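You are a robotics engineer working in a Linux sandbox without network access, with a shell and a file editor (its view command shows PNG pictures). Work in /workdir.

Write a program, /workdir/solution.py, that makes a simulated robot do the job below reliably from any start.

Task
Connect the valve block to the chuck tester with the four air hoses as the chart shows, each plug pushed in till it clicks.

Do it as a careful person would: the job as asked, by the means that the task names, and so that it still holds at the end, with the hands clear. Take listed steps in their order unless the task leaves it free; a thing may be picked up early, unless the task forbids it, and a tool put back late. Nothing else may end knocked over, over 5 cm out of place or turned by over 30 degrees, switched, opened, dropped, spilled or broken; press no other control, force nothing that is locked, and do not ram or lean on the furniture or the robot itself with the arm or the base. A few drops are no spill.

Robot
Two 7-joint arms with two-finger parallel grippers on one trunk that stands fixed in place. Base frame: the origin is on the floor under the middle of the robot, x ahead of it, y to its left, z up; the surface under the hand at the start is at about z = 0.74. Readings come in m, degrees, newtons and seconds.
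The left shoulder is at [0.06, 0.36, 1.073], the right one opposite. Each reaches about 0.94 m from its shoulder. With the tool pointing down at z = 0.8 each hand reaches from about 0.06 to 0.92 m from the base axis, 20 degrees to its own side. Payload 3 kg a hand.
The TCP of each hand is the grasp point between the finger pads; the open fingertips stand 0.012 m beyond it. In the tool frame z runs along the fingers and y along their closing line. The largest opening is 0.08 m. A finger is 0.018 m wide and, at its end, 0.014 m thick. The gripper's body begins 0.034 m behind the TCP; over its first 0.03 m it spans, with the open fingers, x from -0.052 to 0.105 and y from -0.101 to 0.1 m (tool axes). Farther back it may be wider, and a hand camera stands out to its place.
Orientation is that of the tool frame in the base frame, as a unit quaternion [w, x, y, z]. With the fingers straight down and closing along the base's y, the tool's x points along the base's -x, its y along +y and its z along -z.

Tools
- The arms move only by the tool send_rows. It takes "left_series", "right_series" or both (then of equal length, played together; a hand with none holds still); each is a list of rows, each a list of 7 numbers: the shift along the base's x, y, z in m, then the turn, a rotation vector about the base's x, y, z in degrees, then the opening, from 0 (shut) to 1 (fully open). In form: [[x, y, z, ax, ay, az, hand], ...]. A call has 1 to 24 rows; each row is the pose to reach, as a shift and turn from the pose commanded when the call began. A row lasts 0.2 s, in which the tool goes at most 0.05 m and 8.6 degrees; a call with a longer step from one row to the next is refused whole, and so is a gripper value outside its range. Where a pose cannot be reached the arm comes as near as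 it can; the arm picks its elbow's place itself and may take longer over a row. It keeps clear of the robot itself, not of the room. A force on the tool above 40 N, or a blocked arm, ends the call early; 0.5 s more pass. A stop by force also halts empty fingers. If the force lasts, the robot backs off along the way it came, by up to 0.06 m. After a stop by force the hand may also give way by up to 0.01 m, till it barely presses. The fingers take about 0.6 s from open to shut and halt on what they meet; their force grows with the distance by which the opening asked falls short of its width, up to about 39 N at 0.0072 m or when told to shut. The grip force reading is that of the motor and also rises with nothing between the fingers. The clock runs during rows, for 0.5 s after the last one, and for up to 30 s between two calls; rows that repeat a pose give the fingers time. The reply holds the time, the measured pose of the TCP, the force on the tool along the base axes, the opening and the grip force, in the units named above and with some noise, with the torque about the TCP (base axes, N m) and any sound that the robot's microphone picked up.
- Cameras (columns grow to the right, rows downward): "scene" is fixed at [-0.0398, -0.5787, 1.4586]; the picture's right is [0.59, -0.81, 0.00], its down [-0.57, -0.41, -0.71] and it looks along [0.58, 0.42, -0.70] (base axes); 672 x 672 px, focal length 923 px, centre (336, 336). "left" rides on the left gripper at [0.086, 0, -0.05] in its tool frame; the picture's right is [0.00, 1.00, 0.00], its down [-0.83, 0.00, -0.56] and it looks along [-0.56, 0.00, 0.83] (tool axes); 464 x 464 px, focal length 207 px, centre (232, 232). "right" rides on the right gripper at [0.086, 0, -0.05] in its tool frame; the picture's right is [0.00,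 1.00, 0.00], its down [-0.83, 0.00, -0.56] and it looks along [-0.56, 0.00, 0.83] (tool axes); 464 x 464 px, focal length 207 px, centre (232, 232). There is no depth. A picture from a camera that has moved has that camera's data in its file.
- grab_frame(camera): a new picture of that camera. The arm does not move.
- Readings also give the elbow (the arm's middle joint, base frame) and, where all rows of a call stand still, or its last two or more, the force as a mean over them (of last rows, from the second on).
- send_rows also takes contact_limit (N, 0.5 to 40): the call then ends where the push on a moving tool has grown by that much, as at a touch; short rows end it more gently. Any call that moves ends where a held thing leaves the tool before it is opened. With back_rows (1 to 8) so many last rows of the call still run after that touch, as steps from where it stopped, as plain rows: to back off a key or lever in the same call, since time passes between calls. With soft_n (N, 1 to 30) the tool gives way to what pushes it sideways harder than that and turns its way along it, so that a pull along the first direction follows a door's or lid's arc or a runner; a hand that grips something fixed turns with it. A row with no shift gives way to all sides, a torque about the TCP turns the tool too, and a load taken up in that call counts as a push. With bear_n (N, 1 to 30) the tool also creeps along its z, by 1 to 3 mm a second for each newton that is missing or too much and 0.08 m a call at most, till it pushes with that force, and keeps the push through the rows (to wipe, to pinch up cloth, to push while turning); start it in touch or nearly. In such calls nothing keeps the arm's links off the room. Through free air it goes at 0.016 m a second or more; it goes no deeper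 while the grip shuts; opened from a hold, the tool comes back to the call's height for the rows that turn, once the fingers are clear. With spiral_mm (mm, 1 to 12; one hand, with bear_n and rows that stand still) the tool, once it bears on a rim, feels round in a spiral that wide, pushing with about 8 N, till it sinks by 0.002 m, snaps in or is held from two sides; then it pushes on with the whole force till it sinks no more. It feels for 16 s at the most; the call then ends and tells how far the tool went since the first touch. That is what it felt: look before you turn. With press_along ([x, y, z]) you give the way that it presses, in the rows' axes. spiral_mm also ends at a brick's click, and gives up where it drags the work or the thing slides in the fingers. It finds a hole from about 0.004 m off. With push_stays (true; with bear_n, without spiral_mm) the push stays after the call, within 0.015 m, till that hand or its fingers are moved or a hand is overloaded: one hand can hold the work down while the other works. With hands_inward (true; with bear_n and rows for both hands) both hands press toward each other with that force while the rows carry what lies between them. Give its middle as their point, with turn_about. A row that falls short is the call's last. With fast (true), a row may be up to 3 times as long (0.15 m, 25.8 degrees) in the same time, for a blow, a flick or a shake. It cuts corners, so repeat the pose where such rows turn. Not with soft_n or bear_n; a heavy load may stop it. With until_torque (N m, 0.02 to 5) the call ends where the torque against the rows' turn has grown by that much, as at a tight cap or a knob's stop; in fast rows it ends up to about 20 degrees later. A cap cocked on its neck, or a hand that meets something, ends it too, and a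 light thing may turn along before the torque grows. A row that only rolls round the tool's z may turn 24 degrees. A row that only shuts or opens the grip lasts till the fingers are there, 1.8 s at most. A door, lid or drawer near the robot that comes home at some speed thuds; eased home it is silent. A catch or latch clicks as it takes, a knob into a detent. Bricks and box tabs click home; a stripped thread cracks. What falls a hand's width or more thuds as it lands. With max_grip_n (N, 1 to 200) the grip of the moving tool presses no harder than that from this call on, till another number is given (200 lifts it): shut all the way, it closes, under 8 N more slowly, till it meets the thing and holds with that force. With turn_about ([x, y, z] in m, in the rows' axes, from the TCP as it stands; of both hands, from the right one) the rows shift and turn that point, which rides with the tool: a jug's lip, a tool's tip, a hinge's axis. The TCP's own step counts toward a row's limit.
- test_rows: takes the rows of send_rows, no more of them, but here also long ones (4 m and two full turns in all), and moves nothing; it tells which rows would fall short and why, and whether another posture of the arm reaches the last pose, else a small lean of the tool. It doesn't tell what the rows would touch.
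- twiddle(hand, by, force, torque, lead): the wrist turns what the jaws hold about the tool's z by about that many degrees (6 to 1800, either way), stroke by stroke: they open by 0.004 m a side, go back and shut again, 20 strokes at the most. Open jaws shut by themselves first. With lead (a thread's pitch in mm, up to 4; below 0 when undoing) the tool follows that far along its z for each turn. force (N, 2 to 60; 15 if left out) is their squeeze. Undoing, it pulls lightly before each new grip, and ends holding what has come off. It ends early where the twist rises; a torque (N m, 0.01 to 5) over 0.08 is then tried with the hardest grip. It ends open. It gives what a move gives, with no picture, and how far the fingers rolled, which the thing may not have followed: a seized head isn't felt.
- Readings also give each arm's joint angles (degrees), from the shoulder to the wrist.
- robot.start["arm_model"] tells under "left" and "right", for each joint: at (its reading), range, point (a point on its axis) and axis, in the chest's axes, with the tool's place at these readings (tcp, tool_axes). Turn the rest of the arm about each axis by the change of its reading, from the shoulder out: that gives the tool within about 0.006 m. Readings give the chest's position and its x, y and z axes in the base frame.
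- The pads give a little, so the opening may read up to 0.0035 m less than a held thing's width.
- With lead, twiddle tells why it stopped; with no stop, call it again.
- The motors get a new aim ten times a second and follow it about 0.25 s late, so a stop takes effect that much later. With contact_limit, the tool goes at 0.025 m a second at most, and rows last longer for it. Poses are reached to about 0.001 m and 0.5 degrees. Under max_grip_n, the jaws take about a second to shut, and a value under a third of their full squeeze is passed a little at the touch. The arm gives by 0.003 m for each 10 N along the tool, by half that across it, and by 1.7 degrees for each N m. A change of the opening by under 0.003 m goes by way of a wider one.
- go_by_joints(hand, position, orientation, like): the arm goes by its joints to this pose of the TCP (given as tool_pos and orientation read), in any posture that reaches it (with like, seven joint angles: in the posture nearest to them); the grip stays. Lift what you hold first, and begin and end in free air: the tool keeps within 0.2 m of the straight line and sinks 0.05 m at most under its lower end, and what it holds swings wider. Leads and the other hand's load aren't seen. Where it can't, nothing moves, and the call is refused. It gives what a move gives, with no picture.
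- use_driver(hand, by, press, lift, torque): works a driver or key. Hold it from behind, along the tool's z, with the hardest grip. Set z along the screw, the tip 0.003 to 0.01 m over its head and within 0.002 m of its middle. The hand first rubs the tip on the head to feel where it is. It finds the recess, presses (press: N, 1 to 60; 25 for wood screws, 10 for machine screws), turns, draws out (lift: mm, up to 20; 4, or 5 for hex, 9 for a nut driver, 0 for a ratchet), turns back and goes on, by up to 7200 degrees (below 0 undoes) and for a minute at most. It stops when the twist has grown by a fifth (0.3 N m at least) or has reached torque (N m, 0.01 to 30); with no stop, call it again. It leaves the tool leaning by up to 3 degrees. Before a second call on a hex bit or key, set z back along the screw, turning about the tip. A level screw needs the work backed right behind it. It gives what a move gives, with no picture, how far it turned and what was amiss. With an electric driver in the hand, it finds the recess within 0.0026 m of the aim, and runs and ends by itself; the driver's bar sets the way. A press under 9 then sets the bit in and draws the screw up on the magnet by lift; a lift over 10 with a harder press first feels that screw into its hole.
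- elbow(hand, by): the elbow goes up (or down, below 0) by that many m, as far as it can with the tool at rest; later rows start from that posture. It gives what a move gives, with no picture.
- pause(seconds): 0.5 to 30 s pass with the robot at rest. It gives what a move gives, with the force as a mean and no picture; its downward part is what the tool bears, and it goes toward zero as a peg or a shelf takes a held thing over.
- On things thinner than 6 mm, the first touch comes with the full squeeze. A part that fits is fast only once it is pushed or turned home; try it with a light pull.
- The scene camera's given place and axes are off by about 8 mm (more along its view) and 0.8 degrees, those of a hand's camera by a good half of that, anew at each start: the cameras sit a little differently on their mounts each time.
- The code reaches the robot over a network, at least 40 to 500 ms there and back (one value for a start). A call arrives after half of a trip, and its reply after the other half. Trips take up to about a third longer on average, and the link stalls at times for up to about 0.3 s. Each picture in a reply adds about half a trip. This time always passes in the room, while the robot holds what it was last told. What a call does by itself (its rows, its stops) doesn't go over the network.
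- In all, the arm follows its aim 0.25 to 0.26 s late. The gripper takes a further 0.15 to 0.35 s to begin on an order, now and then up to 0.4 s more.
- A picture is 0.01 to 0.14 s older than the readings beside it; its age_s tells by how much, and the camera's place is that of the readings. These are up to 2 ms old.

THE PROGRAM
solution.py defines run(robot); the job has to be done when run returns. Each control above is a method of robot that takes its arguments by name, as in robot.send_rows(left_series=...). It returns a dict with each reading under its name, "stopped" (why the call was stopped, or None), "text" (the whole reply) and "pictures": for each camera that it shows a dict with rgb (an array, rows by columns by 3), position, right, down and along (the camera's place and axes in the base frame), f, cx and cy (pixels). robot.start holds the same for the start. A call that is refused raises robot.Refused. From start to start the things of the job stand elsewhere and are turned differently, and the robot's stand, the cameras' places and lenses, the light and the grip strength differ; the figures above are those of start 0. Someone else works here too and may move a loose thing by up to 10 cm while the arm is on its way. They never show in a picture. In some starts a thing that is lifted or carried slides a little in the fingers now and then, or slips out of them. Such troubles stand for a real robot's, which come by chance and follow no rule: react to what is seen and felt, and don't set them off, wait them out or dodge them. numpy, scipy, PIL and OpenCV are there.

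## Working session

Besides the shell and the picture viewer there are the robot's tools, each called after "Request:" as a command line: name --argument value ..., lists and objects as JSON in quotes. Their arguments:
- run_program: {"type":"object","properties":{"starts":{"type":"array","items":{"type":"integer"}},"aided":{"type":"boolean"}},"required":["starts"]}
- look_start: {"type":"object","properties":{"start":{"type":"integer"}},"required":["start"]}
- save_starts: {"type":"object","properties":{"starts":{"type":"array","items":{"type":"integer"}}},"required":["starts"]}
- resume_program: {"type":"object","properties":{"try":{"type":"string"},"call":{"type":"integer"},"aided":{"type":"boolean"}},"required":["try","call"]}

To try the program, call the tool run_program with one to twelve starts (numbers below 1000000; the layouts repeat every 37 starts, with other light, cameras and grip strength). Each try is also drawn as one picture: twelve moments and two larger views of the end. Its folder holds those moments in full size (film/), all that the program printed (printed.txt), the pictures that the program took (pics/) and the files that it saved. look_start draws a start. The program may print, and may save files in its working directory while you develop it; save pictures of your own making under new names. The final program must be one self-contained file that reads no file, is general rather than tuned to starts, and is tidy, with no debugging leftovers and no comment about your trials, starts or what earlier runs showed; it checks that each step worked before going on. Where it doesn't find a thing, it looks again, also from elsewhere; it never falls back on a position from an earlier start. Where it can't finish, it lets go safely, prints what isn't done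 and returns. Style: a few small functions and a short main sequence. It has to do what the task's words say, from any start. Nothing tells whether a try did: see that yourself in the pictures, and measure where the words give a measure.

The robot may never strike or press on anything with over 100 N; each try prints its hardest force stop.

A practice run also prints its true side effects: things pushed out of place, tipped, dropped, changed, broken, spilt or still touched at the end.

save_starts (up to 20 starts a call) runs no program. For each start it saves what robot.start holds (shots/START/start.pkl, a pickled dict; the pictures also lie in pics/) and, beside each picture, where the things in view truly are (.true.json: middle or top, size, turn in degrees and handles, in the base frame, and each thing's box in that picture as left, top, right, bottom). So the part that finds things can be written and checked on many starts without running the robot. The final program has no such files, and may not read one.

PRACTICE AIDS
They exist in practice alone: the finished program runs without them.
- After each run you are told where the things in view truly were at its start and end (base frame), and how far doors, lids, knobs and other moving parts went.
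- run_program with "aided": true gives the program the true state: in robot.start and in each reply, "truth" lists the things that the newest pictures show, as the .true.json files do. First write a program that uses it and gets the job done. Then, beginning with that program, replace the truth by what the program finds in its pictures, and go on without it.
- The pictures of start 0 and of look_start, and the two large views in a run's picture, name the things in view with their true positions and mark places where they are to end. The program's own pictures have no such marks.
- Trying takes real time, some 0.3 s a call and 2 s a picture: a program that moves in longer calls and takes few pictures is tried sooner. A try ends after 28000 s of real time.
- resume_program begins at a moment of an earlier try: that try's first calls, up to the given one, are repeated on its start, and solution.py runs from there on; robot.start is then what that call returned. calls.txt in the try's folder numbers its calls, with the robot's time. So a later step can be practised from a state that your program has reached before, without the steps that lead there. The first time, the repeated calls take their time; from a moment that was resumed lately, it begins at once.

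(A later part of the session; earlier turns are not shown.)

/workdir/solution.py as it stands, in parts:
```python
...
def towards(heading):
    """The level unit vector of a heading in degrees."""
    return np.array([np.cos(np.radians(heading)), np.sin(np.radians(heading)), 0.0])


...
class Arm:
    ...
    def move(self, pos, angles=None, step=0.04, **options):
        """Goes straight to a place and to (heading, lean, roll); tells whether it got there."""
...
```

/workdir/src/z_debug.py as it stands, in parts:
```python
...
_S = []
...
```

```bash
cd /workdir && cat src/e_bench.py
```

```text
# ---------------------------------------------------------------- the bench

def box_points(*spans):
    return np.stack(np.meshgrid(*(np.linspace(a, b, int((b - a) / 0.016) + 2) for a, b in spans)), -1).reshape(-1, 3)


# The gripper in its own axes: body, rear box, camera, wrist; and a finger from its pad outward.
HAND = np.vstack([box_points((-0.017, 0.017), (-0.101, 0.101), (-0.105, -0.034)),
                  box_points((-0.052, -0.028), (-0.018, 0.018), (-0.081, -0.044)),
                  box_points((0.071, 0.105), (-0.013, 0.013), (-0.083, -0.063)),
                  box_points((0.08, 0.092), (-0.013, 0.013), (-0.06, -0.049)),
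                  box_points((-0.05, 0.05), (-0.1, 0.1), (-0.2, -0.105))[::3]])
FINGER = np.vstack([box_points((-0.009, 0.009), (0, 0.014), (-0.012, 0.012)),
                    box_points((-0.009, 0.009), (0.01, 0.026), (-0.034, -0.018))])

# Collars, blocks, solenoids, chuck and chart, seen from the middle of the ports:
# how far inward each begins, its middle leftward, its half width and its top.
STANDING = ((0.0, 0.11, 0.07, 0.011), (0.0, -0.11, 0.07, 0.011), (0.011, 0.0, 0.197, 0.038),
            (0.018, 0.11, 0.075, 0.067), (0.012, -0.11, 0.03, 0.061), (0.06, 0.0, 0.6, 0.07), (0.10, 0.0, 0.6, 0.3))


# Other places to look from: how far inward and outward of the usual one, and the turn of the hand.
VANTAGES = ((-0.07, 0.08, 0), (0.05, -0.1, 25), (0.03, 0.1, -25))


class Bench:
    """What is known about the work: the blocks, the seated plugs and what did not work."""

    def __init__(self):
        self.station, self.blocks = None, {}
        self.clicked, self.seated, self.proud = {}, set(), {}
        self.tries, self.raked, self.sights = Counter(), [], {}

    def port(self, colour, name):
        label = CHART[colour][name == "right"]
        return Row(self.blocks[name].ports()[LABELS[name].index(label)], self.station.heading)

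    def open_ends(self):
        return [(colour, name) for colour in CHART for name in SIDE if (colour, name) not in self.seated]

    def masks(self, view):
        """The colour masks without the blocks and the seated plugs."""
        hidden = [corners(self.station, (0, 0.09), (-0.19, 0.19), (-0.012, 0.07))]
        hidden += [corners(self.port(*end), (-0.033, 0), (-0.011, 0.011), (-0.01, 0.01)) for end in self.seated]
        return colour_masks(view, hidden)

    def has_room(self, pos, angles, opening, filled=None, margin=0.005):
        """Whether the gripper stays clear of what stands there, and of the plugs in the filled ports."""
        fingers = [(FINGER + [0, opening / 2, 0]) * [1, side, 1] for side in (1, -1)]
        inward, leftward, up = self.station.local(pos + attitude(*angles).apply(np.vstack([HAND, *fingers]))).T
        plugs = [(-0.038, self.station.local(self.port(*end).middle)[1], 0.009, 0.009)
                 for end in (self.seated if filled is None else filled)]
        return not any(np.any((inward > front - margin) & (abs(leftward - middle) < half + margin) & (up < top + 0.002))
                       for front, middle, half, top in (*STANDING, *plugs))


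def survey(arms, bench):
    """Finds the two blocks, and with them each camera's mount error."""
    for x, y, z in ((0.45, -0.05, 1.02), (0.42, -0.15, 1.06), (0.48, 0.05, 1.06)):
        for arm in arms.values():
            arm.go([x, y + 0.22 * arm.side, z], (180 * arm.side, -8, 0))
        bench.station = spot_station([arm.look() for arm in arms.values()])
        if bench.station:
            break
    else:
        raise Trouble("the blocks were not found")
    for arm in arms.values():
        park(arm, bench)
    for arm in arms.values():
        bench.blocks[arm.name], arm.mount = measure_block(arm, bench.station.block(arm.name))
        park(arm, bench)
    left, right = bench.blocks["left"].middle, bench.blocks["right"].middle
    bench.station = Row((left + right) / 2, np.degrees(np.arctan2(right[0] - left[0], left[1] - right[1])))


def measure_block(arm, block):
    """Looks at a block from five sides, and again from shifted places if that does not fit."""
    for back, higher in ((0, 0), (0.012, 0.015), (0.02, -0.005)):
        pictures = []
        for inward, outward, up, turn, lean in ((-0.04, 0, 0.10, 205, -5), (-0.05, 0, 0.065, 180, -18),
                                                (-0.05, 0, 0.07, 150, -15), (-0.115, -0.03, 0.06, 85, 15),
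                                                (-0.15, 0, 0.06, 0, 30)):
            arm.go(block.at(inward - back, outward * arm.side, up + higher),
                   (block.heading + turn * arm.side, lean, 0))
            arm.stay()
            pictures.append(arm.snap())
        fit = fit_block(pictures, block)
        if fit:
            return fit
        arm.go(block.at(-0.13, 0, 0.15), (block.heading + 180 * arm.side, 0, 0))
    raise Trouble(f"the ports of the {arm.name} block were not found")


def park(arm, bench, inward=0.0, outward=0.0, turn=0.0):
    """Goes up to the place from which the hand's camera overlooks its half of the bench."""
    arm.rise()
    arm.fly(bench.station.at(inward - 0.13, (0.26 + outward) * arm.side, 0.215),
            (bench.station.heading + (180 - turn) * arm.side, 10, 0))


def check_ports(bench, views):
    """Notes which of the plugs brought to their ports are seen there, and which of them are not home."""
    gaps = {end: port_gap(views[end[1]], end[0], bench.port(*end)) for end in bench.clicked}
    bench.seated = {end for end, gap in gaps.items() if gap is not None}
    bench.proud = {end: Plug(end[0], bench.port(*end).at(-HALF_BODY - gaps[end]), bench.station.heading, 1.0)
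                   for end in bench.seated if gaps[end] > 0.0035 or not bench.clicked[end]}


def loose_plugs(bench, views):
    """The loose plugs by colour and block, and both views with their masks."""
    masks, plugs = {name: bench.masks(view) for name, view in views.items()}, {}
    for colour in CHART:
        ends = [end for end in bench.open_ends() if end[0] == colour]
        found = [plug for name, side in SIDE.items() if ends for plug in find_plugs(
            views[name], masks[name][colour], colour, bench_grid(bench.station, -0.14, 0.19 * side, 0.2, 0.27, 0.001))]
        found = sorted(distinct(found)[:len(ends)], key=lambda plug: -bench.station.local(plug.middle)[1])
        if 0 < len(found) < len(ends) and bench.station.local(found[0].middle)[1] < 0:
            ends.reverse()
        plugs.update(zip(ends, found))
    return plugs, {name: with_tips(views[name], masks[name], plugs.values()) for name in SIDE}


def overlook(arms, bench):
    """The plugs that are still to be pushed in. While one is missing, looks from other places too."""
    views = {name: arm.look() for name, arm in arms.items()}
    check_ports(bench, views)
    plugs, bench.sights = loose_plugs(bench, views)
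    for vantage in VANTAGES:
        if len(plugs) == len(bench.open_ends()):
            break
        for name, arm in arms.items():
            park(arm, bench, *vantage)
            views[name] = arm.look()
            park(arm, bench)
        plugs = max(plugs, loose_plugs(bench, views)[0], key=len)
    return {**plugs, **bench.proud}


def bench_grid(station, inward, leftward, reach_inward, reach_leftward, step):
    return grid(station.at(inward, leftward, PLUG_Z - station.middle[2]), towards(station.heading),
                towards(station.heading + 90), reach_inward, reach_leftward, step)
```

```bash
cd /workdir && cat src/f_work.py; cat src/z_debug.py; cat build.sh
```

```text
# ---------------------------------------------------------------- the steps

@dataclass
class Grip:
    """How to grip a lying plug: the TCP's place, the tool's angles and the opening."""
    place: np.ndarray
    angles: tuple
    opening: float


def grip_at(plug, heading, lean):
    tips_below = 0.012 * np.cos(np.radians(lean)) + 0.009 * np.sin(np.radians(lean))
    place = plug.middle - 0.006 * towards(heading) + (tips_below - 0.0062) * UP
    return Grip(place, (heading, lean, 0.0), 0.024 + 0.0007 * abs(wrap(heading - plug.heading)))


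def plan_grip(bench, name, plug, filled=None, turns=(0, 14, -14, 28, -28)):
    """The plainest grip that there is room for, or None. Shutting fingers turn a plug into line."""
    headings = [wrap(plug.heading + turn - bench.station.heading, 90 * SIDE[name]) for turn in turns]
    grips = [grip_at(plug, bench.station.heading + heading, lean)
             for heading in headings if -40 < heading * SIDE[name] < 225 for lean in (20, 30, 37)]
    grips.sort(key=lambda grip: cramp(name, grip.place + 0.026 * UP, grip.angles))
    return next((grip for grip in grips if bench.has_room(grip.place, grip.angles, grip.opening, filled)), None)


def clutter(sight, colour, grip, shift=0.0):
    """The shares of the ground taken by hoses that the fingers would land on or round, and by others on their line."""
    view, masks = sight
    ground, gap = Row(np.r_[(grip.place + shift)[:2], PLUG_Z], grip.angles[0]), grip.opening / 2
    points = grid(ground.at(0.003), towards(ground.heading), towards(ground.heading + 90), 0.012, gap + 0.0145, 0.001)
    aside = ground.local(points[0])[:, 1]
    hoses = {name: view.sample(mask, points).mean(axis=0) for name, mask in masks.items()}
    every = sum(hoses.values())
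    others = every - hoses[colour]
    under = max(every[side * aside > gap].mean() for side in (1, -1))
    between = max(others[abs(aside - side * gap / 2) < gap / 2].mean() for side in (1, -1))
    return max(under, between), others[abs(aside) < 0.007].mean()


def plan_landing(bench, sight, plug, grip):
    """The cost of the freest place along the plug's line to set the fingers down, and the shift to it."""
    choices = []
    for way in (1, -1):
        crossed = 0.0
        for ahead in np.linspace(0, 0.06, 13):
            shift = way * ahead * towards(plug.heading)
            if not bench.has_room(grip.place + shift, grip.angles, grip.opening):
                break
            taken, on_line = clutter(sight, plug.colour, grip, shift)
            crossed = max(crossed, on_line)
            choices.append((taken + 8 * taken ** 2 + 2 * crossed + 2 * ahead, shift))
    return min(choices, key=lambda choice: choice[0])


def touch_down(arm, place):
    """Lowers the fingers gently to a place, or onto what lies there."""
    arm.go(place + 0.026 * UP)
    arm.stay()
    arm.move(place + 0.5 * (arm.aim - arm.pos), step=0.003, contact_limit=5)


def plan_rake(bench, name, sight, plug):
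    """A free spot behind the hose near its plug, and the hand's pose that puts one fingertip there."""
    view, masks = sight
    station = bench.station
    points = bench_grid(station, *station.local(plug.middle)[:2], 0.2, 0.25, 0.002)
    ahead, aside, _ = grid(np.zeros(3), [1, 0, 0], [0, 1, 0], 0.024, 0.008, 0.002).transpose(2, 0, 1)
    under = mean_over(view.sample(sum(masks.values()), points), 1.0 * (abs(ahead) < 0.011))
    before = mean_over(view.sample(masks[plug.colour], points), 1.0 * ((ahead < -0.009) & (abs(aside) < 0.005)))
    costs = np.linalg.norm(points - plug.at(-0.028) - 0.018 * towards(station.heading), axis=2) + 0.3 * under
    for earlier in bench.raked:
        costs += 0.04 * (np.linalg.norm(points - earlier, axis=2) < 0.012)
    fit = (before > 0.25) & (under < 0.3)
    for spot in points[fit][np.argsort(costs[fit])]:
        for lean, roll in product((-15, -23, -30), (15, -15)):
            angles = station.heading + 180 * SIDE[name], lean, roll * SIDE[name]
            tips = attitude(*angles).apply([[0, 0.047, 0.012], [0, -0.047, 0.012]])
            place = np.r_[spot[:2], BENCH_Z + 0.0075] - tips[np.argmin(tips[:, 2])]
            if bench.has_room(place, angles, 0.08):
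                return spot, place, angles
    raise Trouble(f"there is no way to get behind the {plug.colour} hose")


def rake(arm, bench, plug):
    """Draws a hose towards the robot with one fingertip, so that there is room to grip its plug."""
    spot, place, angles = plan_rake(bench, arm.name, bench.sights[arm.name], plug)
    bench.raked.append(spot)
    inward = bench.station.local(spot)[0]
    way = min(max(inward + 0.14, 0.035) + 0.25 * np.linalg.norm(spot - plug.middle), inward + 0.215)
    arm.opening = 0.08
    arm.go(place + 0.1 * UP, angles)
    touch_down(arm, place)
    arm.move(arm.aim - way * towards(bench.station.heading), step=0.007, contact_limit=10)


def pick_up(arm, bench, plug):
    """Grips a plug after a close look; returns where its middle is in the tool's axes."""
    grip = plan_grip(bench, arm.name, plug)
    arm.opening = 0.08
    arm.go(arm.above(grip.place, grip.angles, 0.1), grip.angles)
    arm.stay()
    view = arm.look()
    masks = bench.masks(view)
    points = bench_grid(bench.station, *bench.station.local(plug.middle)[:2], 0.1, 0.1, 0.001)
    near = [other for colour in CHART for other in find_plugs(view, masks[colour], colour, points)]
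    plug = next((other for other in near if other.colour == plug.colour
                 and np.linalg.norm(other.middle - plug.middle) < 0.04), None)
    grip = plug and plan_grip(bench, arm.name, plug)
    if not grip:
        raise Trouble("the plug is not to be had where it lay")
    shift = plan_landing(bench, with_tips(view, masks, near), plug, grip)[1]
    arm.opening = grip.opening
    arm.go(arm.above(grip.place + shift, grip.angles, 0.075), grip.angles)
    touch_down(arm, grip.place + shift)
    if np.linalg.norm(shift) > 0.001:
        arm.move(arm.aim - shift, step=0.005, contact_limit=10)
    return shut_on(arm, plug)


def shut_on(arm, plug):
    """Shuts the fingers on a plug; returns where its middle is in the tool's axes."""
    opening = arm.opening
    arm.grip(0.0)
    if not arm.holds():
        arm.grip(opening + 0.004)
        raise Trouble("the fingers did not get the plug")
    return arm.rot.inv().apply(plug.middle - arm.pos) * [1, 0, 1]


def check_hold(arm):
    if not arm.holds():
        raise Trouble("the plug slipped out of the fingers")


def carry(arm, bench, port, held):
    """Brings the held plug before its port, as low as there is room for."""
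    angles = port.heading, arm.lean, 0.0
    goal = port.at(-0.11, 0, 0.015)
    way = np.linspace(np.r_[arm.aim, arm.heading], np.r_[goal, port.heading], 15)
    rise = next((rise for rise in (0.0, 0.03) if all(
        bench.has_room(pose[:3] + rise * UP, (pose[3], arm.lean), 0.018) for pose in way)), 0.06)
    if rise:
        arm.go(arm.aim + rise * UP, step=0.015)
    arm.go(goal + rise * UP, angles, step=0.02)
    arm.go(port.at(-TIP_AHEAD - 0.015, 0, 0.004) - attitude(*angles).apply(held), step=0.015)
    arm.stay()


def push_in(arm, bench, colour, held):
    """Feels the plug into its port and pushes till it clicks. Where it jams at the mouth, tips it up, then down."""
    end = colour, arm.name
    port = bench.port(*end)
    tip = held + TIP_AHEAD * arm.rot.inv().apply(towards(port.heading))
    check_hold(arm)
    arm.go(port.at(-0.004) - arm.rot.apply(tip) + 0.5 * (arm.aim - arm.pos))
    bench.clicked[end] = False
    force, leans = 22, [arm.lean + 11, arm.lean - 8]
    while True:
        arm.stay(bear_n=force, spiral_mm=6, press_along=towards(port.heading).tolist())
        arm.resync()
        if "snap" in str(arm.reply.get("heard")):
            break
        check_hold(arm)
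        point = arm.pos + arm.rot.apply(tip)
        if port.local(point)[0] > 0.0065 and force < 30:
            force = 30
        elif port.local(point)[0] < 0.012 and leans:
            angles = port.heading, leans.pop(0), 0.0
            arm.go(point - attitude(*angles).apply(tip), angles, step=0.002)
        else:
            raise Trouble("the plug did not click in")
    bench.clicked[end] = True
    arm.grip(0.024)


def connect(arm, bench, plug):
    """Takes a plug from the bench to its port."""
    held = pick_up(arm, bench, plug)
    below_pads = arm.pos[2] - grip_at(plug, arm.heading, arm.lean).place[2]
    arm.go(arm.above(arm.aim, (arm.heading, arm.lean), 0.045), step=0.015)
    check_hold(arm)
    if below_pads > 0.005:
        raise Trouble("the fingers have only the top of the plug")
    carry(arm, bench, bench.port(plug.colour, arm.name), held)
    push_in(arm, bench, plug.colour, held)


def reconnect(arm, bench, plug):
    """Draws a plug that stands out of its port back, and pushes it in anew."""
    grip = grip_at(plug, plug.heading, 20)
    arm.opening = grip.opening
    arm.go(grip.place + 0.08 * UP, grip.angles)
    touch_down(arm, grip.place)
    held = shut_on(arm, plug)
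    arm.go(arm.aim - 0.025 * towards(plug.heading), step=0.004)
    push_in(arm, bench, plug.colour, held)


def lay_aside(arm, bench, colour):
    """Takes a held plug down onto a free part of the bench."""
    station = bench.station
    if station.local(arm.aim)[0] > -0.1:
        arm.go(arm.aim - 0.04 * towards(station.heading), step=0.005)
    heading = station.heading + 45 * arm.side
    spots = [station.at(inward, outward * arm.side, PLUG_Z - station.middle[2])
             for inward in (-0.14, -0.17, -0.11) for outward in (0.23, 0.2, 0.26)]
    grips = [grip_at(Plug(colour, spot, heading, 1.0), heading, arm.lean) for spot in spots]
    grip = min(grips, key=lambda grip: round(clutter(bench.sights[arm.name], colour, grip)[0], 1))
    arm.go(np.r_[arm.aim[:2], max(arm.aim[2], 0.8)])
    arm.go(grip.place + 0.04 * UP, grip.angles, step=0.02)
    touch_down(arm, grip.place)


def let_go(arm):
    """Lowers what the hand holds till it rests, opens the fingers and rises."""
    if arm.holds() and arm.aim[2] > PLUG_Z + 0.015:
        arm.move(np.r_[arm.aim[:2], PLUG_Z + 0.01], step=0.005, contact_limit=5)
    arm.grip(max(arm.opening, 0.024))
    arm.rise()


# ---------------------------------------------------------------- the job

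def in_the_way(bench, plug, name):
    """How much of the other loose hoses lies on this one, or where it will be drawn along; plugs count most."""
    view, masks = bench.sights[name]
    points = bench_grid(bench.station, -0.15, 0.0, 0.18, 0.33, 0.002)
    from_plug, from_port = (np.linalg.norm((points - thing.middle)[..., :2], axis=2)
                            for thing in (plug, bench.port(plug.colour, name)))
    loose = {colour for colour, _ in bench.open_ends()} - {plug.colour}
    others = sum((view.sample(masks[colour], points) for colour in loose), np.zeros(from_plug.shape))
    own = np.uint8((view.sample(masks[plug.colour], points) > 0.5) & (from_plug < 0.3))
    own[peak(-from_plug)] = own[peak(-from_port)] = 1
    pieces = cv2.connectedComponents(own)[1]
    last = peak(from_plug * (pieces == pieces[peak(-from_plug)]))
    covered = (0.3 - from_plug[last]) * cv2.dilate(others, np.ones((7, 7)))[last]
    swept = cv2.dilate(cv2.fillConvexPoly(np.zeros(own.shape), cv2.convexHull(cv2.findNonZero(own)), 1), np.ones((9, 9)))
    return 2.5 * min(covered, 0.3) + 0.00067 * np.sum(swept * (others + 6 * cv2.erode(others, np.ones((4, 4)))))


def effort(bench, plugs, end):
    """How awkward it is to take this plug next."""
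    colour, name = end
    plug, port = plugs[end], bench.port(*end).middle
    landing = plan_landing(bench, bench.sights[name], plug, plan_grip(bench, name, plug))[0]
    cost = 2 * landing + in_the_way(bench, plug, name)
    other = plugs.get((colour, "left" if name == "right" else "right"))
    if other:
        cost += 0.15 + 2 * max(np.linalg.norm(other.middle - port) - 0.4, 0)
    return cost + np.linalg.norm(plug.middle - port) + 0.2 * max(bench.tries[connect, end] - 1, 0)


def next_step(bench, plugs):
    """What to do next, and with which plug."""
    for end in plugs:
        if end in bench.proud:
            return reconnect, end
    stuck = [end for end in plugs if not plan_grip(bench, end[1], plugs[end])]
    tight = [end for end in plugs if end in stuck or not bench.seated
             and not plan_grip(bench, end[1], plugs[end], bench.open_ends(), (0, 14, -14))]
    to_rake = [end for end in tight if bench.tries[rake, end] < 3 or len(stuck) == len(plugs)]
    if to_rake:
        return rake, min(to_rake, key=lambda end: (bench.tries[rake, end], bench.station.local(plugs[end].middle)[0]))
    return connect, min((end for end in plugs if end not in stuck), key=lambda end: effort(bench, plugs, end))


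def plug_all(arms, bench):
    """Works until every plug is seen home in its port, or has had its share of tries."""
    while True:
        plugs = {end: plug for end, plug in overlook(arms, bench).items()
                 if sum(bench.tries[step, end] for step in (rake, connect, reconnect)) < 12}
        if not plugs:
            return
        step, end = next_step(bench, plugs)
        arm = arms[end[1]]
        bench.tries[step, end] += 1
        try:
            step(arm, bench, plugs[end])
        except Trouble as trouble:
            print(f"Trying again with the {end[0]} hose: {trouble}.")
            if arm.holds():
                with suppress(Trouble):
                    lay_aside(arm, bench, end[0])
            let_go(arm)
        park(arm, bench)


def run(robot):
    arms = {name: Arm(robot, name) for name in SIDE}
    bench = Bench()
    try:
        survey(arms, bench)
        plug_all(arms, bench)
    except (Trouble, robot.Refused) as trouble:
        print(f"Giving up: {trouble}.")
        for arm in arms.values():
            let_go(arm)
    undone = [f"{colour} in {CHART[colour][name == 'right']}" for colour, name in [*bench.open_ends(), *bench.proud]]
    print(f"Not plugged in: {', '.join(undone)}." if undone else "All eight plugs have clicked in and are seen home.")


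# ================================================================ DEBUG (not in the final file)
import pickle as _pk, traceback as _tb
_LOG, _F = [], open("log.txt", "w")
def _say(*a): print(*a, file=_F, flush=True)
def _r(x, k=1000): return np.round(np.asarray(x, float) * k, 1).tolist()
_N = [0, 0]; _AIM = [np.zeros(3)]
_send = Arm.send
def _send2(self, poses, **o):
    _AIM[0] = poses[-1][0]; return _send(self, poses, **o)
Arm.send = _send2
class _Robot:
    def __init__(self, robot): self._robot, self.start, self.Refused = robot, robot.start, robot.Refused
    def __getattr__(self, name):
        def call(**kw):
            try: r = getattr(self._robot, name)(**kw); _N[0] += 1
            except self.Refused as e: _say("REFUSED", name, e); _S.append("REF"); raise
            if name == "grab_frame": return r
            h = "left" if "left_series" in kw or kw.get("hand") == "left" else "right"
            opt = {k: v for k, v in kw.items() if "series" not in k}
            if name != "test_rows":
                _say(f"   #{_N[0]} t{r.get('clock')} {name[:4]} {h[0]} n{len(kw.get(h + '_series', []))} pos{_r(r[h + '_tool_pos'])} e{_r(r[h + '_tool_pos'] - _AIM[0])} F{r[h + '_wrist_force']} w{r[h + '_width']} j{np.round(r[h + '_joint angles']).astype(int).tolist()}", opt or "", r.get("heard") or "", (r["stopped"] or "")[:70])
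            if name == "go_by_joints": _S.append("J")
            if kw.get("bear_n") and "snap" not in str(r.get("heard")): _S.append(f"({kw['bear_n']}:{(r[h + '_tool_pos'][0] - _AIM[0][0]) * 1000:.0f},{(r[h + '_tool_pos'][2] - _AIM[0][2]) * 1000:.0f})")
            if "passed its limit" in (r["stopped"] or ""): _S.append(f"F@{_N[0]}")
            return r
        return call
_snap = Arm.snap
_TAG = ["start"]
def _snap2(self):
    p = _snap(self); _N[1] += 1
    _LOG.append(dict(tag=_TAG[-1], n=_N[0], arm=self.name, pic={k: (cv2.imencode(".png", np.asarray(v))[1] if k == "rgb" else v) for k, v in p.items()}, mount=self.mount, pos=self.pos, rot=self.rot.as_quat(), width=self.read("width"), info=dict(_INFO)))
    return p
Arm.snap = _snap2
_INFO = {}
def _wrap(name):
    f = globals()[name]
    def g(*a, **k):
        arm = next((x for x in a if isinstance(x, Arm)), None); plug = next((x for x in a if isinstance(x, Plug)), None)
        bench = next((x for x in a if isinstance(x, Bench)), None)
        if bench and bench.station: _INFO.update(station=(bench.station.middle, bench.station.heading), seated=list(bench.seated), blocks={n: (b.middle, b.heading) for n, b in bench.blocks.items()})
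        if plug: _INFO.update(colour=plug.colour)
        if name == "check_hold": pass
        if name not in ("plan_landing", "check_hold", "port_gap", "effort"): _say(f"{name} @{_N[0]}", arm.name if arm else "", f"{plug.colour} {_r(bench.station.local(plug.middle)[:2])} h{plug.heading} s{plug.score:.2f}" if plug and bench else "")
        _TAG.append(name)
        if name == "rake": _S.append(f"~{plug.colour[0]}{arm.name[0].upper()}")
        if name == "reconnect": _S.append(f"RE{plug.colour[0]}{arm.name[0].upper()}")
        if name == "pick_up": _S.append(f"{plug.colour[0]}{arm.name[0].upper()}")
        try:
            r = f(*a, **k)
        except Trouble as t:
            _say(f"!! {name}: {t}"); _S.append(f"!{name}@{_N[0]}") if not _S or not _S[-1].endswith(f"@{_N[0]}") else 0; raise
        finally: _TAG.pop()
        if name == "pick_up": _say("   held", _r(r)); _INFO.update(held=r)
        if name == "plan_landing" and _TAG[-1] == "pick_up":
            d = r[1] @ towards(plug.heading) * 1000; _say("   landing", round(r[0], 2), round(d))
            if abs(d) > 1: _S[-1] += f"{d:+.0f}"
        if name == "port_gap" and (r is None or abs(r) > 0.0025): _say("   gap", a[1], None if r is None else _r(r))
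        if name == "effort": _say("   effort", a[2], round(r, 2))
        if name == "overlook": _say("   ", " ".join(f"{c[0]}{n[0].upper()}{np.round(bench.station.local(p.middle)[:2] * 1000).astype(int).tolist()}h{p.heading % 360}s{p.score:.2f}" for (c, n), p in r.items()))
        return r
    globals()[name] = g
_S = []
for _n in ("reconnect", "effort", "port_gap", "rake", "pick_up", "carry", "push_in", "lay_aside", "connect", "overlook", "measure_block", "check_hold", "plan_landing"):
    if _n in globals(): _wrap(_n)
_run = run
_print = print
def print(*a, **k):
    if "file" in k or not str(a[0]).startswith("Trying"): _print(*a, **k)
def run(robot):
    try: _run(_Robot(robot))
    except Exception: _say(_tb.format_exc()); print(_tb.format_exc()[-400:])
    finally:
        _pk.dump(_LOG, open("log.pkl", "wb")); print(" ".join(_S)); _say("SUMMARY", " ".join(_S))
#!/bin/bash
cd /workdir; cat src/[a-g]_*.py > solution.py; [ "$1" = final ] || cat src/z_debug.py >> solution.py; python -m py_compile solution.py
```

```bash
cd /workdir && cat dev/sec.sh; ls runs | grep ^024; dev/sec.sh 024_start54 150 168 230; echo ------; dev/sec.sh 024_start69 200 222 230; echo -----; dev/sec.sh 024_start19 200 225 230
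```

```text
#!/bin/bash
# sec.sh run from to  : log lines of calls from..to
awk -v a=$2 -v b=$3 '{ if (match($0,/^ +#[0-9]+/)) n=substr($1,2)+0; if (n>=a && n<=b) print }' runs/$1/log.txt | sed "s/ j\[[^]]*\]//; s/ send//; s/'//g; s/, /,/g" | cut -c1-${4:-190}
024_start19
024_start26
024_start37
024_start39
024_start44
024_start47
024_start50
024_start54
024_start63
024_start69
024_start7
024_start70
   #150 t275.7 l n1 pos[549.6,30.1,792.2] e[20.3,0.0,0.4] F[-0.4,0.3,-0.4] w0.017 {bear_n: 22,spiral_mm: 6,press_along: [0.9999977111478826,-0.002139555794055076,0.0]} snap stopped in row 1 (left hand): it sank and bears again,or 
   #151 t277.3 l n3 pos[549.6,30.1,792.2] e[0.0,0.0,0.0] F[0.4,0.2,-0.5] w0.0245   
   #152 t278.2 l n2 pos[525.4,31.7,857.5] e[-0.6,1.5,-2.5] F[0.4,1.2,-0.6] w0.0245   
   #153 t281.4 l n13 pos[483.7,116.0,929.3] e[0.4,0.4,-0.4] F[0.0,-0.8,-0.6] w0.0245   
   #154 t284.6 l n13 pos[441.8,203.1,1000.4] e[1.1,2.0,1.0] F[-0.1,-0.2,-0.5] w0.0245   
overlook @154  
    bL[-251,196]h86s0.95 bR[-263,-286]h267s0.92 gL[-217,220]h76s0.94 gR[-209,-255]h279s0.90
   effort (blue,left) 1.68
   effort (blue,right) 1.26
   effort (green,left) 0.71
   effort (green,right) 0.54
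connect @156 right green [-209.0,-255.0] h279 s0.90
pick_up @156 right green [-209.0,-255.0] h279 s0.90
   #157 t289.5 r n15 pos[360.5,-308.9,854.5] e[0.9,-1.1,-1.7] F[-0.7,-0.8,-0.2] w0.0803   
   #158 t290.3 r n1 pos[360.7,-308.9,854.8] e[1.1,-1.1,-1.4] F[-0.9,0.0,-0.8] w0.0803   
   landing 0.0 0
   #160 t293.4 r n1 pos[360.2,-308.5,829.7] e[0.2,-1.2,-1.5] F[0.0,-0.5,0.0] w0.0243   
   #161 t294.4 r n2 pos[360.7,-307.2,783.7] e[0.7,0.1,1.5] F[-0.1,1.4,0.5] w0.0243   
   #162 t295.1 r n1 pos[360.8,-307.4,783.7] e[0.8,-0.1,1.5] F[0.4,0.4,0.1] w0.0243   
   #163 t297.8 r n9 pos[359.7,-308.5,754.7] e[0.1,-1.3,-0.7] F[0.2,-0.3,-0.1] w0.0243 {contact_limit: 5}  stopped in row 9 (right hand): the force on the tool passed its limit 
   #164 t299.1 r n3 pos[359.6,-308.3,754.8] e[-0.1,0.2,0.1] F[-0.6,0.2,-0.1] w0.0173   
   held [2.5,-0.0,8.1]
   #165 t300.5 r n4 pos[359.4,-307.8,800.8] e[-0.3,0.7,1.1] F[0.3,-0.5,-0.6] w0.0173   
carry @165 right 
   #166 t303.7 r n12 pos[460.0,-149.0,800.6] e[0.1,-0.0,1.0] F[-0.5,-0.8,-0.3] w0.0173   
   #167 t305.3 r n5 pos[519.2,-148.0,794.4] e[-0.7,1.1,-1.0] F[-0.6,0.3,-0.9] w0.0173   
   #168 t306.1 r n1 pos[519.3,-148.2,794.4] e[-0.6,0.9,-1.0] F[-0.1,0.7,-0.4] w0.0173   
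push_in @168 right 
------
   #200 t454.6 l n13 pos[438.5,198.9,1000.8] e[0.3,-0.7,0.7] F[-0.6,-0.7,-0.4] w0.0242   
overlook @200  
    rL[-184,229]h81s0.91 bL[-241,185]h89s0.96
   effort (red,left) 0.22
   effort (blue,left) 0.68
connect @202 left red [-184.3,229.0] h81 s0.91
pick_up @202 left red [-184.3,229.0] h81 s0.91
   #203 t460.9 l n15 pos[382.9,162.8,857.1] e[-0.2,0.3,0.9] F[-1.2,-0.7,0.7] w0.0799   
   #204 t462.0 l n1 pos[383.2,162.9,857.4] e[0.1,0.4,1.2] F[-0.8,-1.1,-0.7] w0.0799   
   landing 0.0 0
   #206 t464.7 l n1 pos[382.9,161.2,831.2] e[-0.0,0.2,0.0] F[-0.5,-0.5,0.2] w0.0237   
   #207 t466.1 l n2 pos[383.6,160.4,781.7] e[0.7,-0.6,-0.5] F[0.3,0.3,-0.5] w0.0237   
   #208 t467.4 l n1 pos[383.9,160.7,781.6] e[1.0,-0.3,-0.6] F[0.2,0.8,-0.3] w0.0237   
   #209 t470.2 l n9 pos[384.1,160.8,756.8] e[1.7,-0.3,0.4] F[1.2,0.6,-0.2] w0.0237 {contact_limit: 5}  
   #210 t472.1 l n3 pos[384.2,160.8,757.0] e[1.8,-0.3,0.6] F[-0.7,-0.1,-0.2] w0.0155   
   held [2.5,-0.0,10.5]
   #211 t473.9 l n4 pos[382.7,160.1,802.1] e[0.3,-1.0,0.7] F[0.4,0.0,-0.5] w0.016   
carry @211 left 
   #212 t475.2 l n12 pos[382.8,160.0,802.2] e[-75.5,50.3,2.5] F[0.3,0.4,0.3] w0.0001   stopped in row 1 (left hand): the held thing left the tool; the comman
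!! carry: the left hand did not reach [0.458 0.11  0.8  ]
!! connect: the left hand did not reach [0.458 0.11  0.8  ]
   #213 t477.1 l n3 pos[382.7,160.0,802.3] e[-0.1,0.0,0.1] F[0.3,0.1,-0.7] w0.0239   
   #214 t478.5 l n2 pos[377.6,141.0,858.6] e[-1.3,1.8,-1.4] F[-0.3,0.4,-0.3] w0.0239   
   #215 t482.5 l n15 pos[437.2,200.0,1000.2] e[-1.0,0.4,0.1] F[0.6,0.5,-0.5] w0.0239   
overlook @215  
    rL[-181,232]h79s0.91 bL[-241,185]h89s0.94
   effort (red,left) 0.19
   effort (blue,left) 0.64
connect @217 left red [-181.1,231.6] h79 s0.91
pick_up @217 left red [-181.1,231.6] h79 s0.91
   #218 t488.6 l n15 pos[383.7,165.1,857.3] e[-2.3,-0.1,1.1] F[0.0,-0.3,0.8] w0.0797   
   #219 t489.8 l n1 pos[384.0,165.3,857.6] e[-2.0,0.1,1.4] F[0.0,-0.3,-0.3] w0.0797   
   landing 0.0 0
   #221 t492.7 l n1 pos[383.7,164.2,832.1] e[-1.9,0.4,0.9] F[-0.7,0.2,0.1] w0.0243   
   #222 t494.1 l n2 pos[383.8,163.3,784.2] e[-1.8,-0.5,2.0] F[-0.2,0.0,0.9] w0.0243   
-----
   #201 t360.4 l n1 pos[381.5,127.8,830.9] e[-0.3,-0.2,-0.3] F[0.2,0.4,0.1] w0.0244   
   #202 t361.3 l n2 pos[380.7,128.3,781.8] e[-1.1,0.3,-0.4] F[-0.2,-1.2,0.1] w0.0244   
   #203 t362.1 l n1 pos[380.6,128.5,781.8] e[-1.2,0.5,-0.4] F[0.4,0.6,0.1] w0.0244   
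   #204 t364.4 l n9 pos[382.3,127.4,755.5] e[-0.1,-0.3,-0.8] F[-0.1,-0.1,-0.6] w0.0244 {contact_limit: 5}  
   #205 t365.8 l n4 pos[381.2,108.0,756.0] e[-0.1,0.2,-0.3] F[0.1,0.1,0.2] w0.0244 {contact_limit: 10}  
   #206 t367.7 l n3 pos[381.2,108.0,755.9] e[-0.1,0.2,-0.4] F[-0.8,1.0,0.3] w0.0172   
   held [2.9,-0.0,9.5]
   #207 t369.1 l n4 pos[381.3,108.7,800.4] e[-0.0,0.9,-0.9] F[0.0,-0.1,0.3] w0.0172   
carry @207 left 
   #208 t373.0 l n13 pos[459.8,20.2,799.8] e[-0.8,-0.1,0.1] F[0.0,0.1,-0.7] w0.0172   
   #209 t374.4 l n4 pos[519.3,21.1,795.7] e[-0.3,0.9,-0.9] F[0.1,-0.3,-0.3] w0.0172   
   #210 t375.1 l n1 pos[519.1,20.9,795.8] e[-0.5,0.7,-0.8] F[0.9,-0.6,0.1] w0.0172   
push_in @210 left 
   #211 t375.9 l n1 pos[530.6,20.6,792.2] e[-0.3,0.8,-0.8] F[0.3,0.3,0.8] w0.0172   
   #212 t385.2 l n1 pos[557.5,20.3,792.5] e[26.6,0.5,-0.5] F[-0.6,1.0,-0.1] w0.0171 {bear_n: 22,spiral_mm: 6,press_along: [0.9999969896275759,-0.002453718766670707,0.0]}  stopped in row 1 (left hand): it sank and bears again,or is
   #213 t392.4 l n1 pos[557.8,20.4,793.0] e[0.3,0.1,0.5] F[-1.9,-0.9,0.4] w0.0171 {bear_n: 30,spiral_mm: 6,press_along: [0.9999969896275759,-0.002453718766670707,0.0]}  stopped in row 1 (left hand): it sank and bears again,or is h
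!! push_in: the plug did not click in
!! connect: the plug did not click in
lay_aside @213 left 
   #214 t394.6 l n8 pos[517.5,20.1,792.0] e[-0.3,-0.4,-1.0] F[0.4,-0.1,0.3] w0.0171   
   #215 t395.3 l n1 pos[517.9,20.3,799.1] e[0.1,-0.2,-0.9] F[-0.3,-0.1,-0.6] w0.0171   
   #216 t397.3 l n7 pos[427.2,117.1,795.8] e[0.4,0.8,-0.1] F[0.1,0.3,-0.3] w0.0171   
   #217 t398.0 l n1 pos[427.2,115.6,781.9] e[0.4,-0.7,-0.0] F[0.4,-0.9,0.0] w0.0171   
   #218 t398.8 l n1 pos[427.2,115.7,781.9] e[0.4,-0.6,-0.0] F[0.1,-1.1,-0.2] w0.0171   
   #219 t401.4 l n9 pos[427.0,116.1,756.7] e[0.4,-0.4,0.8] F[0.9,-0.3,1.7] w0.0172 {contact_limit: 5}  stopped in row 9 (left hand): the force on the tool changed by as much
   #220 t402.8 l n3 pos[426.9,116.2,756.7] e[-0.1,0.1,0.0] F[-0.5,-0.1,-0.2] w0.0241   
   #221 t404.7 l n3 pos[405.2,92.9,860.0] e[0.9,-0.7,0.0] F[0.4,0.1,-1.0] w0.0241   
   #222 t409.3 l n20 pos[442.0,150.9,1000.4] e[0.9,0.4,0.5] F[-0.3,-1.1,1.0] w0.0241   
overlook @222  
   gap blue None
    rL[-188,190]h81s0.94 bL[-149,213]h74s0.95 gL[-223,185]h68s0.95
   effort (red,left) 1.41
   effort (blue,left) 0.17
   effort (green,left) 1.65
connect @224 left blue [-149.4,212.9] h74 s0.95
pick_up @224 left blue [-149.4,212.9] h74 s0.95
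   #225 t414.2 l n16 pos[420.4,97.6,856.2] e[0.4,-0.0,0.0] F[0.3,-0.7,0.2] w0.0802   
```

```bash
cd /workdir && grep -h "passed its limit" runs/01[89]_*/log.txt runs/02*_*/log.txt | cut -c1-330; grep -n "#163" runs/024_start54/log.txt; sed -n 160,168p runs/024_start54/calls.txt | cut -c1-600; ls runs/024_start54
```

```text
   #55 t86.7 send r n2 pos[651.2, -148.6, 807.2] e[0.6, 2.2, 13.1] F[-1.4, -0.3, 1.0] w0.0798 j[7, 37, 11, 127, -2, -16, 13]   stopped in row 2 (right hand): the force on the tool passed its limit 
   #72 t117.0 send r n2 pos[649.8, -134.1, 810.5] e[-1.2, -0.9, 16.4] F[-4.6, 0.4, 1.3] w0.08 j[12, 37, 8, 126, -4, -15, 17]   stopped in row 2 (right hand): the force on the tool passed its limit 
   #435 t893.1 send r n4 pos[482.8, -253.9, 798.3] e[23.0, 26.4, -2.2] F[5.9, 9.1, -2.4] w0.0147 j[-16, 20, 24, 142, -145, 14, -35]   stopped in row 4 (right hand): the force on the tool passed its limit 
   #323 t633.4 send r n20 pos[442.5, -245.5, 865.2] e[2.7, 74.7, -134.6] F[11.2, 9.1, -16.2] w0.0259 j[5, 0, 14, 154, -35, 31, -67]   stopped in row 5 (right hand): the force on the tool passed its limit 
   #324 t634.7 send r n4 pos[447.6, -248.9, 873.6] e[7.8, 71.3, -126.2] F[9.6, 11.4, -16.0] w0.0259 j[5, 0, 14, 153, -31, 33, -72]   stopped in row 2 (right hand): the force on the tool passed its limit 
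   #325 t636.1 go_b r n0 pos[450.7, -256.8, 884.4] e[10.9, 63.4, -115.4] F[-0.6, 0.7, -0.1] w0.0245 j[5, -2, 13, 152, -27, 36, -65] {'hand': 'right', 'position': [0.4397898871949826, -0.3202360141588473, 0.9997965721826632], 'like': [-5.0, -10.0, 20.0, 140.0, 5.0, 60.0, 5.0], 'orientation': [0.08715573984814445, -0.0002569648964
   #397 t789.2 send r n3 pos[446.8, -231.2, 827.9] e[13.2, 7.1, -32.1] F[9.3, 8.2, -11.2] w0.0298 j[6, 8, 11, 153, -56, 22, -65]   stopped in row 3 (right hand): the force on the tool passed its limit 
   #398 t790.7 send r n20 pos[447.3, -234.1, 838.2] e[7.5, 86.1, -161.6] F[4.8, 8.2, -10.2] w0.0443 j[6, 7, 13, 151, -42, 29, -65]   stopped in row 4 (right hand): the force on the tool passed its limit 
   #399 t791.8 send r n5 pos[446.6, -238.8, 853.8] e[6.8, 81.4, -146.0] F[-1.3, 1.9, -0.7] w0.0289 j[5, 4, 14, 152, -38, 30, -69]  pop stopped in row 2 (right hand): the force on the tool passed its limit 
   #65 t102.7 send l n2 pos[602.5, 72.7, 811.1] e[-1.6, 0.7, 17.0] F[-2.3, 0.1, 1.0] w0.0798 j[28, 35, -2, 130, -5, -18, 28]   stopped in row 2 (left hand): the force on the tool passed its limit a
   #72 t112.3 send l n2 pos[601.2, 60.4, 813.6] e[1.0, 0.2, 19.5] F[-0.9, -0.3, -0.4] w0.0797 j[34, 35, -7, 129, -11, -18, 37]   stopped in row 2 (left hand): the force on the tool passed its limit a
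   #99 t165.8 send r n8 pos[528.2, -193.9, 754.7] e[-9.0, 26.6, -2.8] F[-0.7, -1.0, -0.8] w0.0238 j[-9, 35, 30, 128, -65, 42, -32] {'contact_limit': 10}  stopped in row 5 (right hand): the force on the tool passed its limit 
   #384 t734.5 send r n8 pos[406.8, -80.2, 884.2] e[-32.9, 239.5, -115.6] F[12.6, 6.3, -10.7] w0.0745 j[-48, -31, 101, 151, 101, 19, -39]   stopped in row 3 (right hand): the force on the tool passed its limit 
   #385 t736.5 send r n7 pos[416.8, -91.4, 892.8] e[-22.9, 228.3, -107.0] F[9.3, 11.2, -8.2] w0.0672 j[-48, -28, 98, 151, 101, 20, -44]   stopped in row 3 (right hand): the force on the tool passed its limit 
   #386 t738.4 go_b r n0 pos[446.4, -85.1, 937.8] e[6.7, 234.6, -62.0] F[10.9, 11.1, -22.8] w0.0709 j[-41, -20, 82, 149, 81, 26, -39] {'hand': 'right', 'position': [0.43969715012827243, -0.31968807948670647, 0.9998377566016311], 'like': [-5.0, -10.0, 20.0, 140.0, 5.0, 60.0, 5.0], 'orientation': [0.08715569620275317, -0.001029549
   #143 t261.7 send r n3 pos[460.9, -402.4, 770.4] e[-0.0, 0.4, 7.0] F[-1.7, 1.3, 5.7] w0.0002 j[-17, 20, 10, 147, -71, 24, -36]   stopped in row 3 (right hand): the force on the tool passed its limit 
   #184 t337.0 send l n3 pos[450.6, 158.7, 766.6] e[0.5, -1.9, 6.0] F[0.2, -0.6, 4.4] w0.0 j[7, 26, 22, 137, -51, 37, -23]   stopped in row 2 (left hand): the force on the tool passed its limit a
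   #163 t297.8 send r n9 pos[359.7, -308.5, 754.7] e[0.1, -1.3, -0.7] F[0.2, -0.3, -0.1] w0.0243 j[-29, 20, 35, 158, -85, 31, -12] {'contact_limit': 5}  stopped in row 9 (right hand): the force on the tool passed its limit 
208:   #163 t297.8 send r n9 pos[359.7, -308.5, 754.7] e[0.1, -1.3, -0.7] F[0.2, -0.3, -0.1] w0.0243 j[-29, 20, 35, 158, -85, 31, -12] {'contact_limit': 5}  stopped in row 9 (right hand): the force on the tool passed its limit 
160 293.4 s send_rows
161 294.4 s send_rows
162 295.1 s send_rows
163 297.8 s send_rows
164 299.1 s send_rows
165 300.5 s send_rows
166 303.7 s send_rows
167 305.3 s send_rows
168 306.1 s send_rows
calls.txt
film
film.png
log.pkl
log.txt
pics
printed.txt
solution.py
```

```bash
cd /workdir && python dev/stat.py 'runs/024_*' | tail -40; cat dev/stat.py
```

```text
97 insertions 93 snaps
024_start37 @98 left red [-146.8, 255.3] h81 land[0.13, 60] held[2.9,0.0,8.9] w0.0173,0.0149,0.0148 e[20.1,0.5,3.9] t6.3 snap
024_start44 @151 left yellow [-129.7, 277.8] h74 land[0.0, 0] held[2.9,-0.0,9.3] w0.0149,0.0149,0.0149 e[18.2,0.4,-2.2] t5.8 snap
024_start7 @75 right yellow [-87.5, -247.5] h250 land[0.0, 0] held[2.7,0.0,9.5] w0.0172,0.015,0.0149 e[19.3,-0.1,4.0] t4.4 snap
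024_start70 @149 left green [-238.0, 197.6] h90 land[0.0, 0] held[2.4,-0.0,9.5] w0.017,0.0151,0.0151 e[18.8,-0.9,2.6] t3.4 snap
024_start19 @244 left red [-189.0, 191.0] h81 land[0.07, 35] held[3.3,-0.0,9.7] w0.0154,0.0153,0.0153 e[17.8,-0.0,-1.5] t3.8 snap
024_start44 @215 right red [-164.6, -197.1] h282 land[0.0, 0] held[2.1,0.0,10.6] w0.0157,0.0154,0.0151 e[19.8,1.5,-0.3] t5.2 snap
024_start70 @95 left red [-138.9, 218.5] h60 land[0.01, 0] held[2.5,-0.0,10.3] w0.0154,0.0154,0.0153 e[19.3,-0.5,-1.2] t4.5 snap
024_start69 @217 left red [-181.1, 231.6] h79 land[0.0, 0] held[2.7,-0.0,9.6] w0.0158,0.0158,0.0157 e[18.9,0.1,-2.3] t4.3 snap
024_start47 @160 left yellow [-139.9, 284.3] h58 land[0.0, 0] held[2.8,-0.0,9.7] w0.0174,0.0168,0.0152 e[21.7,-0.2,1.2] t10.3 snap
024_start7 @155 right green [-177.3, -146.1] h260 land[0.0, 0] held[3.6,-0.0,9.7] w0.0169,0.0169,0.0169 e[12.8,0.5,1.4] t5.6 NO
024_start44 @130 right green [-145.5, -187.5] h260 land[0.58, 5] held[3.2,0.0,9.8] w0.017,0.017,0.0168 e[18.5,0.6,-6.2] t7.7 snap
024_start63 @73 left blue [-236.0, 187.6] h88 land[0.0, 0] held[1.7,-0.0,11.2] w0.017,0.017,0.017 e[20.2,-1.8,0.5] t8.7 snap
024_start19 @93 right red [-170.5, -273.0] h249 land[0.15, 60] held[2.6,-0.0,10.0] w0.0171,0.0171,0.0171 e[23.3,0.2,-0.3] t4.5 snap
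024_start19 @197 left blue [-190.0, 224.0] h86 land[0.04, 20] held[2.9,-0.0,9.5] w0.0172,0.0172,0.0171 e[26.6,0.5,-0.5] t9.3 NO
024_start44 @191 left blue [-272.2, 187.1] h133 land[0.04, 20] held[3.0,-0.0,9.9] w0.0172,0.0172,0.0172 e[15.0,-0.1,1.5] t3.9 NO
024_start26 @167 right red [-163.6, -193.4] h278 land[0.06, 30] held[2.1,0.0,9.3] w0.0173,0.0172,0.0172 e[19.0,0.4,-0.9] t7.1 snap
024_start54 @178 left green [-216.4, 264.1] h79 land[0.0, 0] held[3.0,0.0,11.7] w0.0173,0.0173,0.0173 e[20.2,0.4,1.9] t6.3 snap
024_start69 @181 left green [-192.2, 277.6] h80 land[0.02, 10] held[4.0,0.0,9.7] w0.0174,0.0174,0.0174 e[27.0,-0.3,-0.1] t6.1 snap
024_start47 @139 right green [-90.0, -299.3] h307 land[0.0, 0] held[3.3,0.0,9.2] w0.0175,0.0175,0.0153 e[18.7,-0.6,0.3] t19.1 NO
import sys,re,glob,numpy as np
rows=[]
for d in sorted(glob.glob(sys.argv[1])):
    L=open(d+'/log.txt').read().split('\n')
    for i,l in enumerate(L):
        if l.startswith('pick_up'): g=l; land=None
        if 'landing' in l: land=l.split()[1:]
        if l.startswith('   held'): held=l[8:].replace(' ',''); w0=re.search(r' w([0-9.]+)',L[i-1]).group(1)
        if 'spiral_mm' in l and "bear_n': 30" not in l:
            e=re.search(r' e(\[.*?\])',l).group(1).replace(' ',''); w1=re.search(r' w([0-9.]+)',L[i-1]).group(1); w2=re.search(r' w([0-9.]+)',l).group(1)
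            t=float(re.search(r' t([0-9.]+)',l).group(1))-float(re.search(r' t([0-9.]+)',L[i-1]).group(1))
            rows.append((float(w1),'snap' in l,f"{d[5:]} {' '.join(g.split()[1:7])} land{land} held{held} w{w0},{w1},{w2} e{e} t{t:.1f} {'snap' if 'snap' in l else 'NO'}",float(e[1:].split(',')[0]),t))
print(len(rows),'insertions',sum(r[1] for r in rows),'snaps')
for r in sorted(rows):
    if r[0]<0.0164 or not r[1] or abs(r[3]-19.3)>3 or r[4]>6: print(r[2].replace("'",""))
```

```bash
cd /workdir && cat > src/t_inject.py <<'EOF'


# ---- fault injection (test only)
_push0, _carry0, _K = push_in, carry, Counter()
def push_in(arm, bench, colour, held):
    _K["push"] += 1
    k = _K["push"]
    if k in (1, 5):      # seated, then drawn back so that it stands proud
        g = arm.grip
        def grip(o):
            arm.grip = g
            port = bench.port(colour, arm.name)
            arm.move(arm.aim - (0.0065 if k == 1 else 0.009) * towards(port.heading), step=0.001)
            _S.append("<pull>"); g(o)
        arm.grip = grip
        try: _push0(arm, bench, colour, held)
        finally: arm.grip = g
    else:
        _push0(arm, bench, colour, held)
        if k == 3: bench.clicked[colour, arm.name] = False; _S.append("<noclick>")
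def carry(arm, bench, port, held):
    _carry0(arm, bench, port, held)
    _K["carry"] += 1
    if _K["carry"] in (4, 7):
        _S.append("<drop>"); arm.grip(0.03); arm.grip(0.0)
EOF
cat src/[a-g]_*.py src/z_debug.py src/t_inject.py > solution.py; python -m py_compile solution.py
```

```text
(no output)
```

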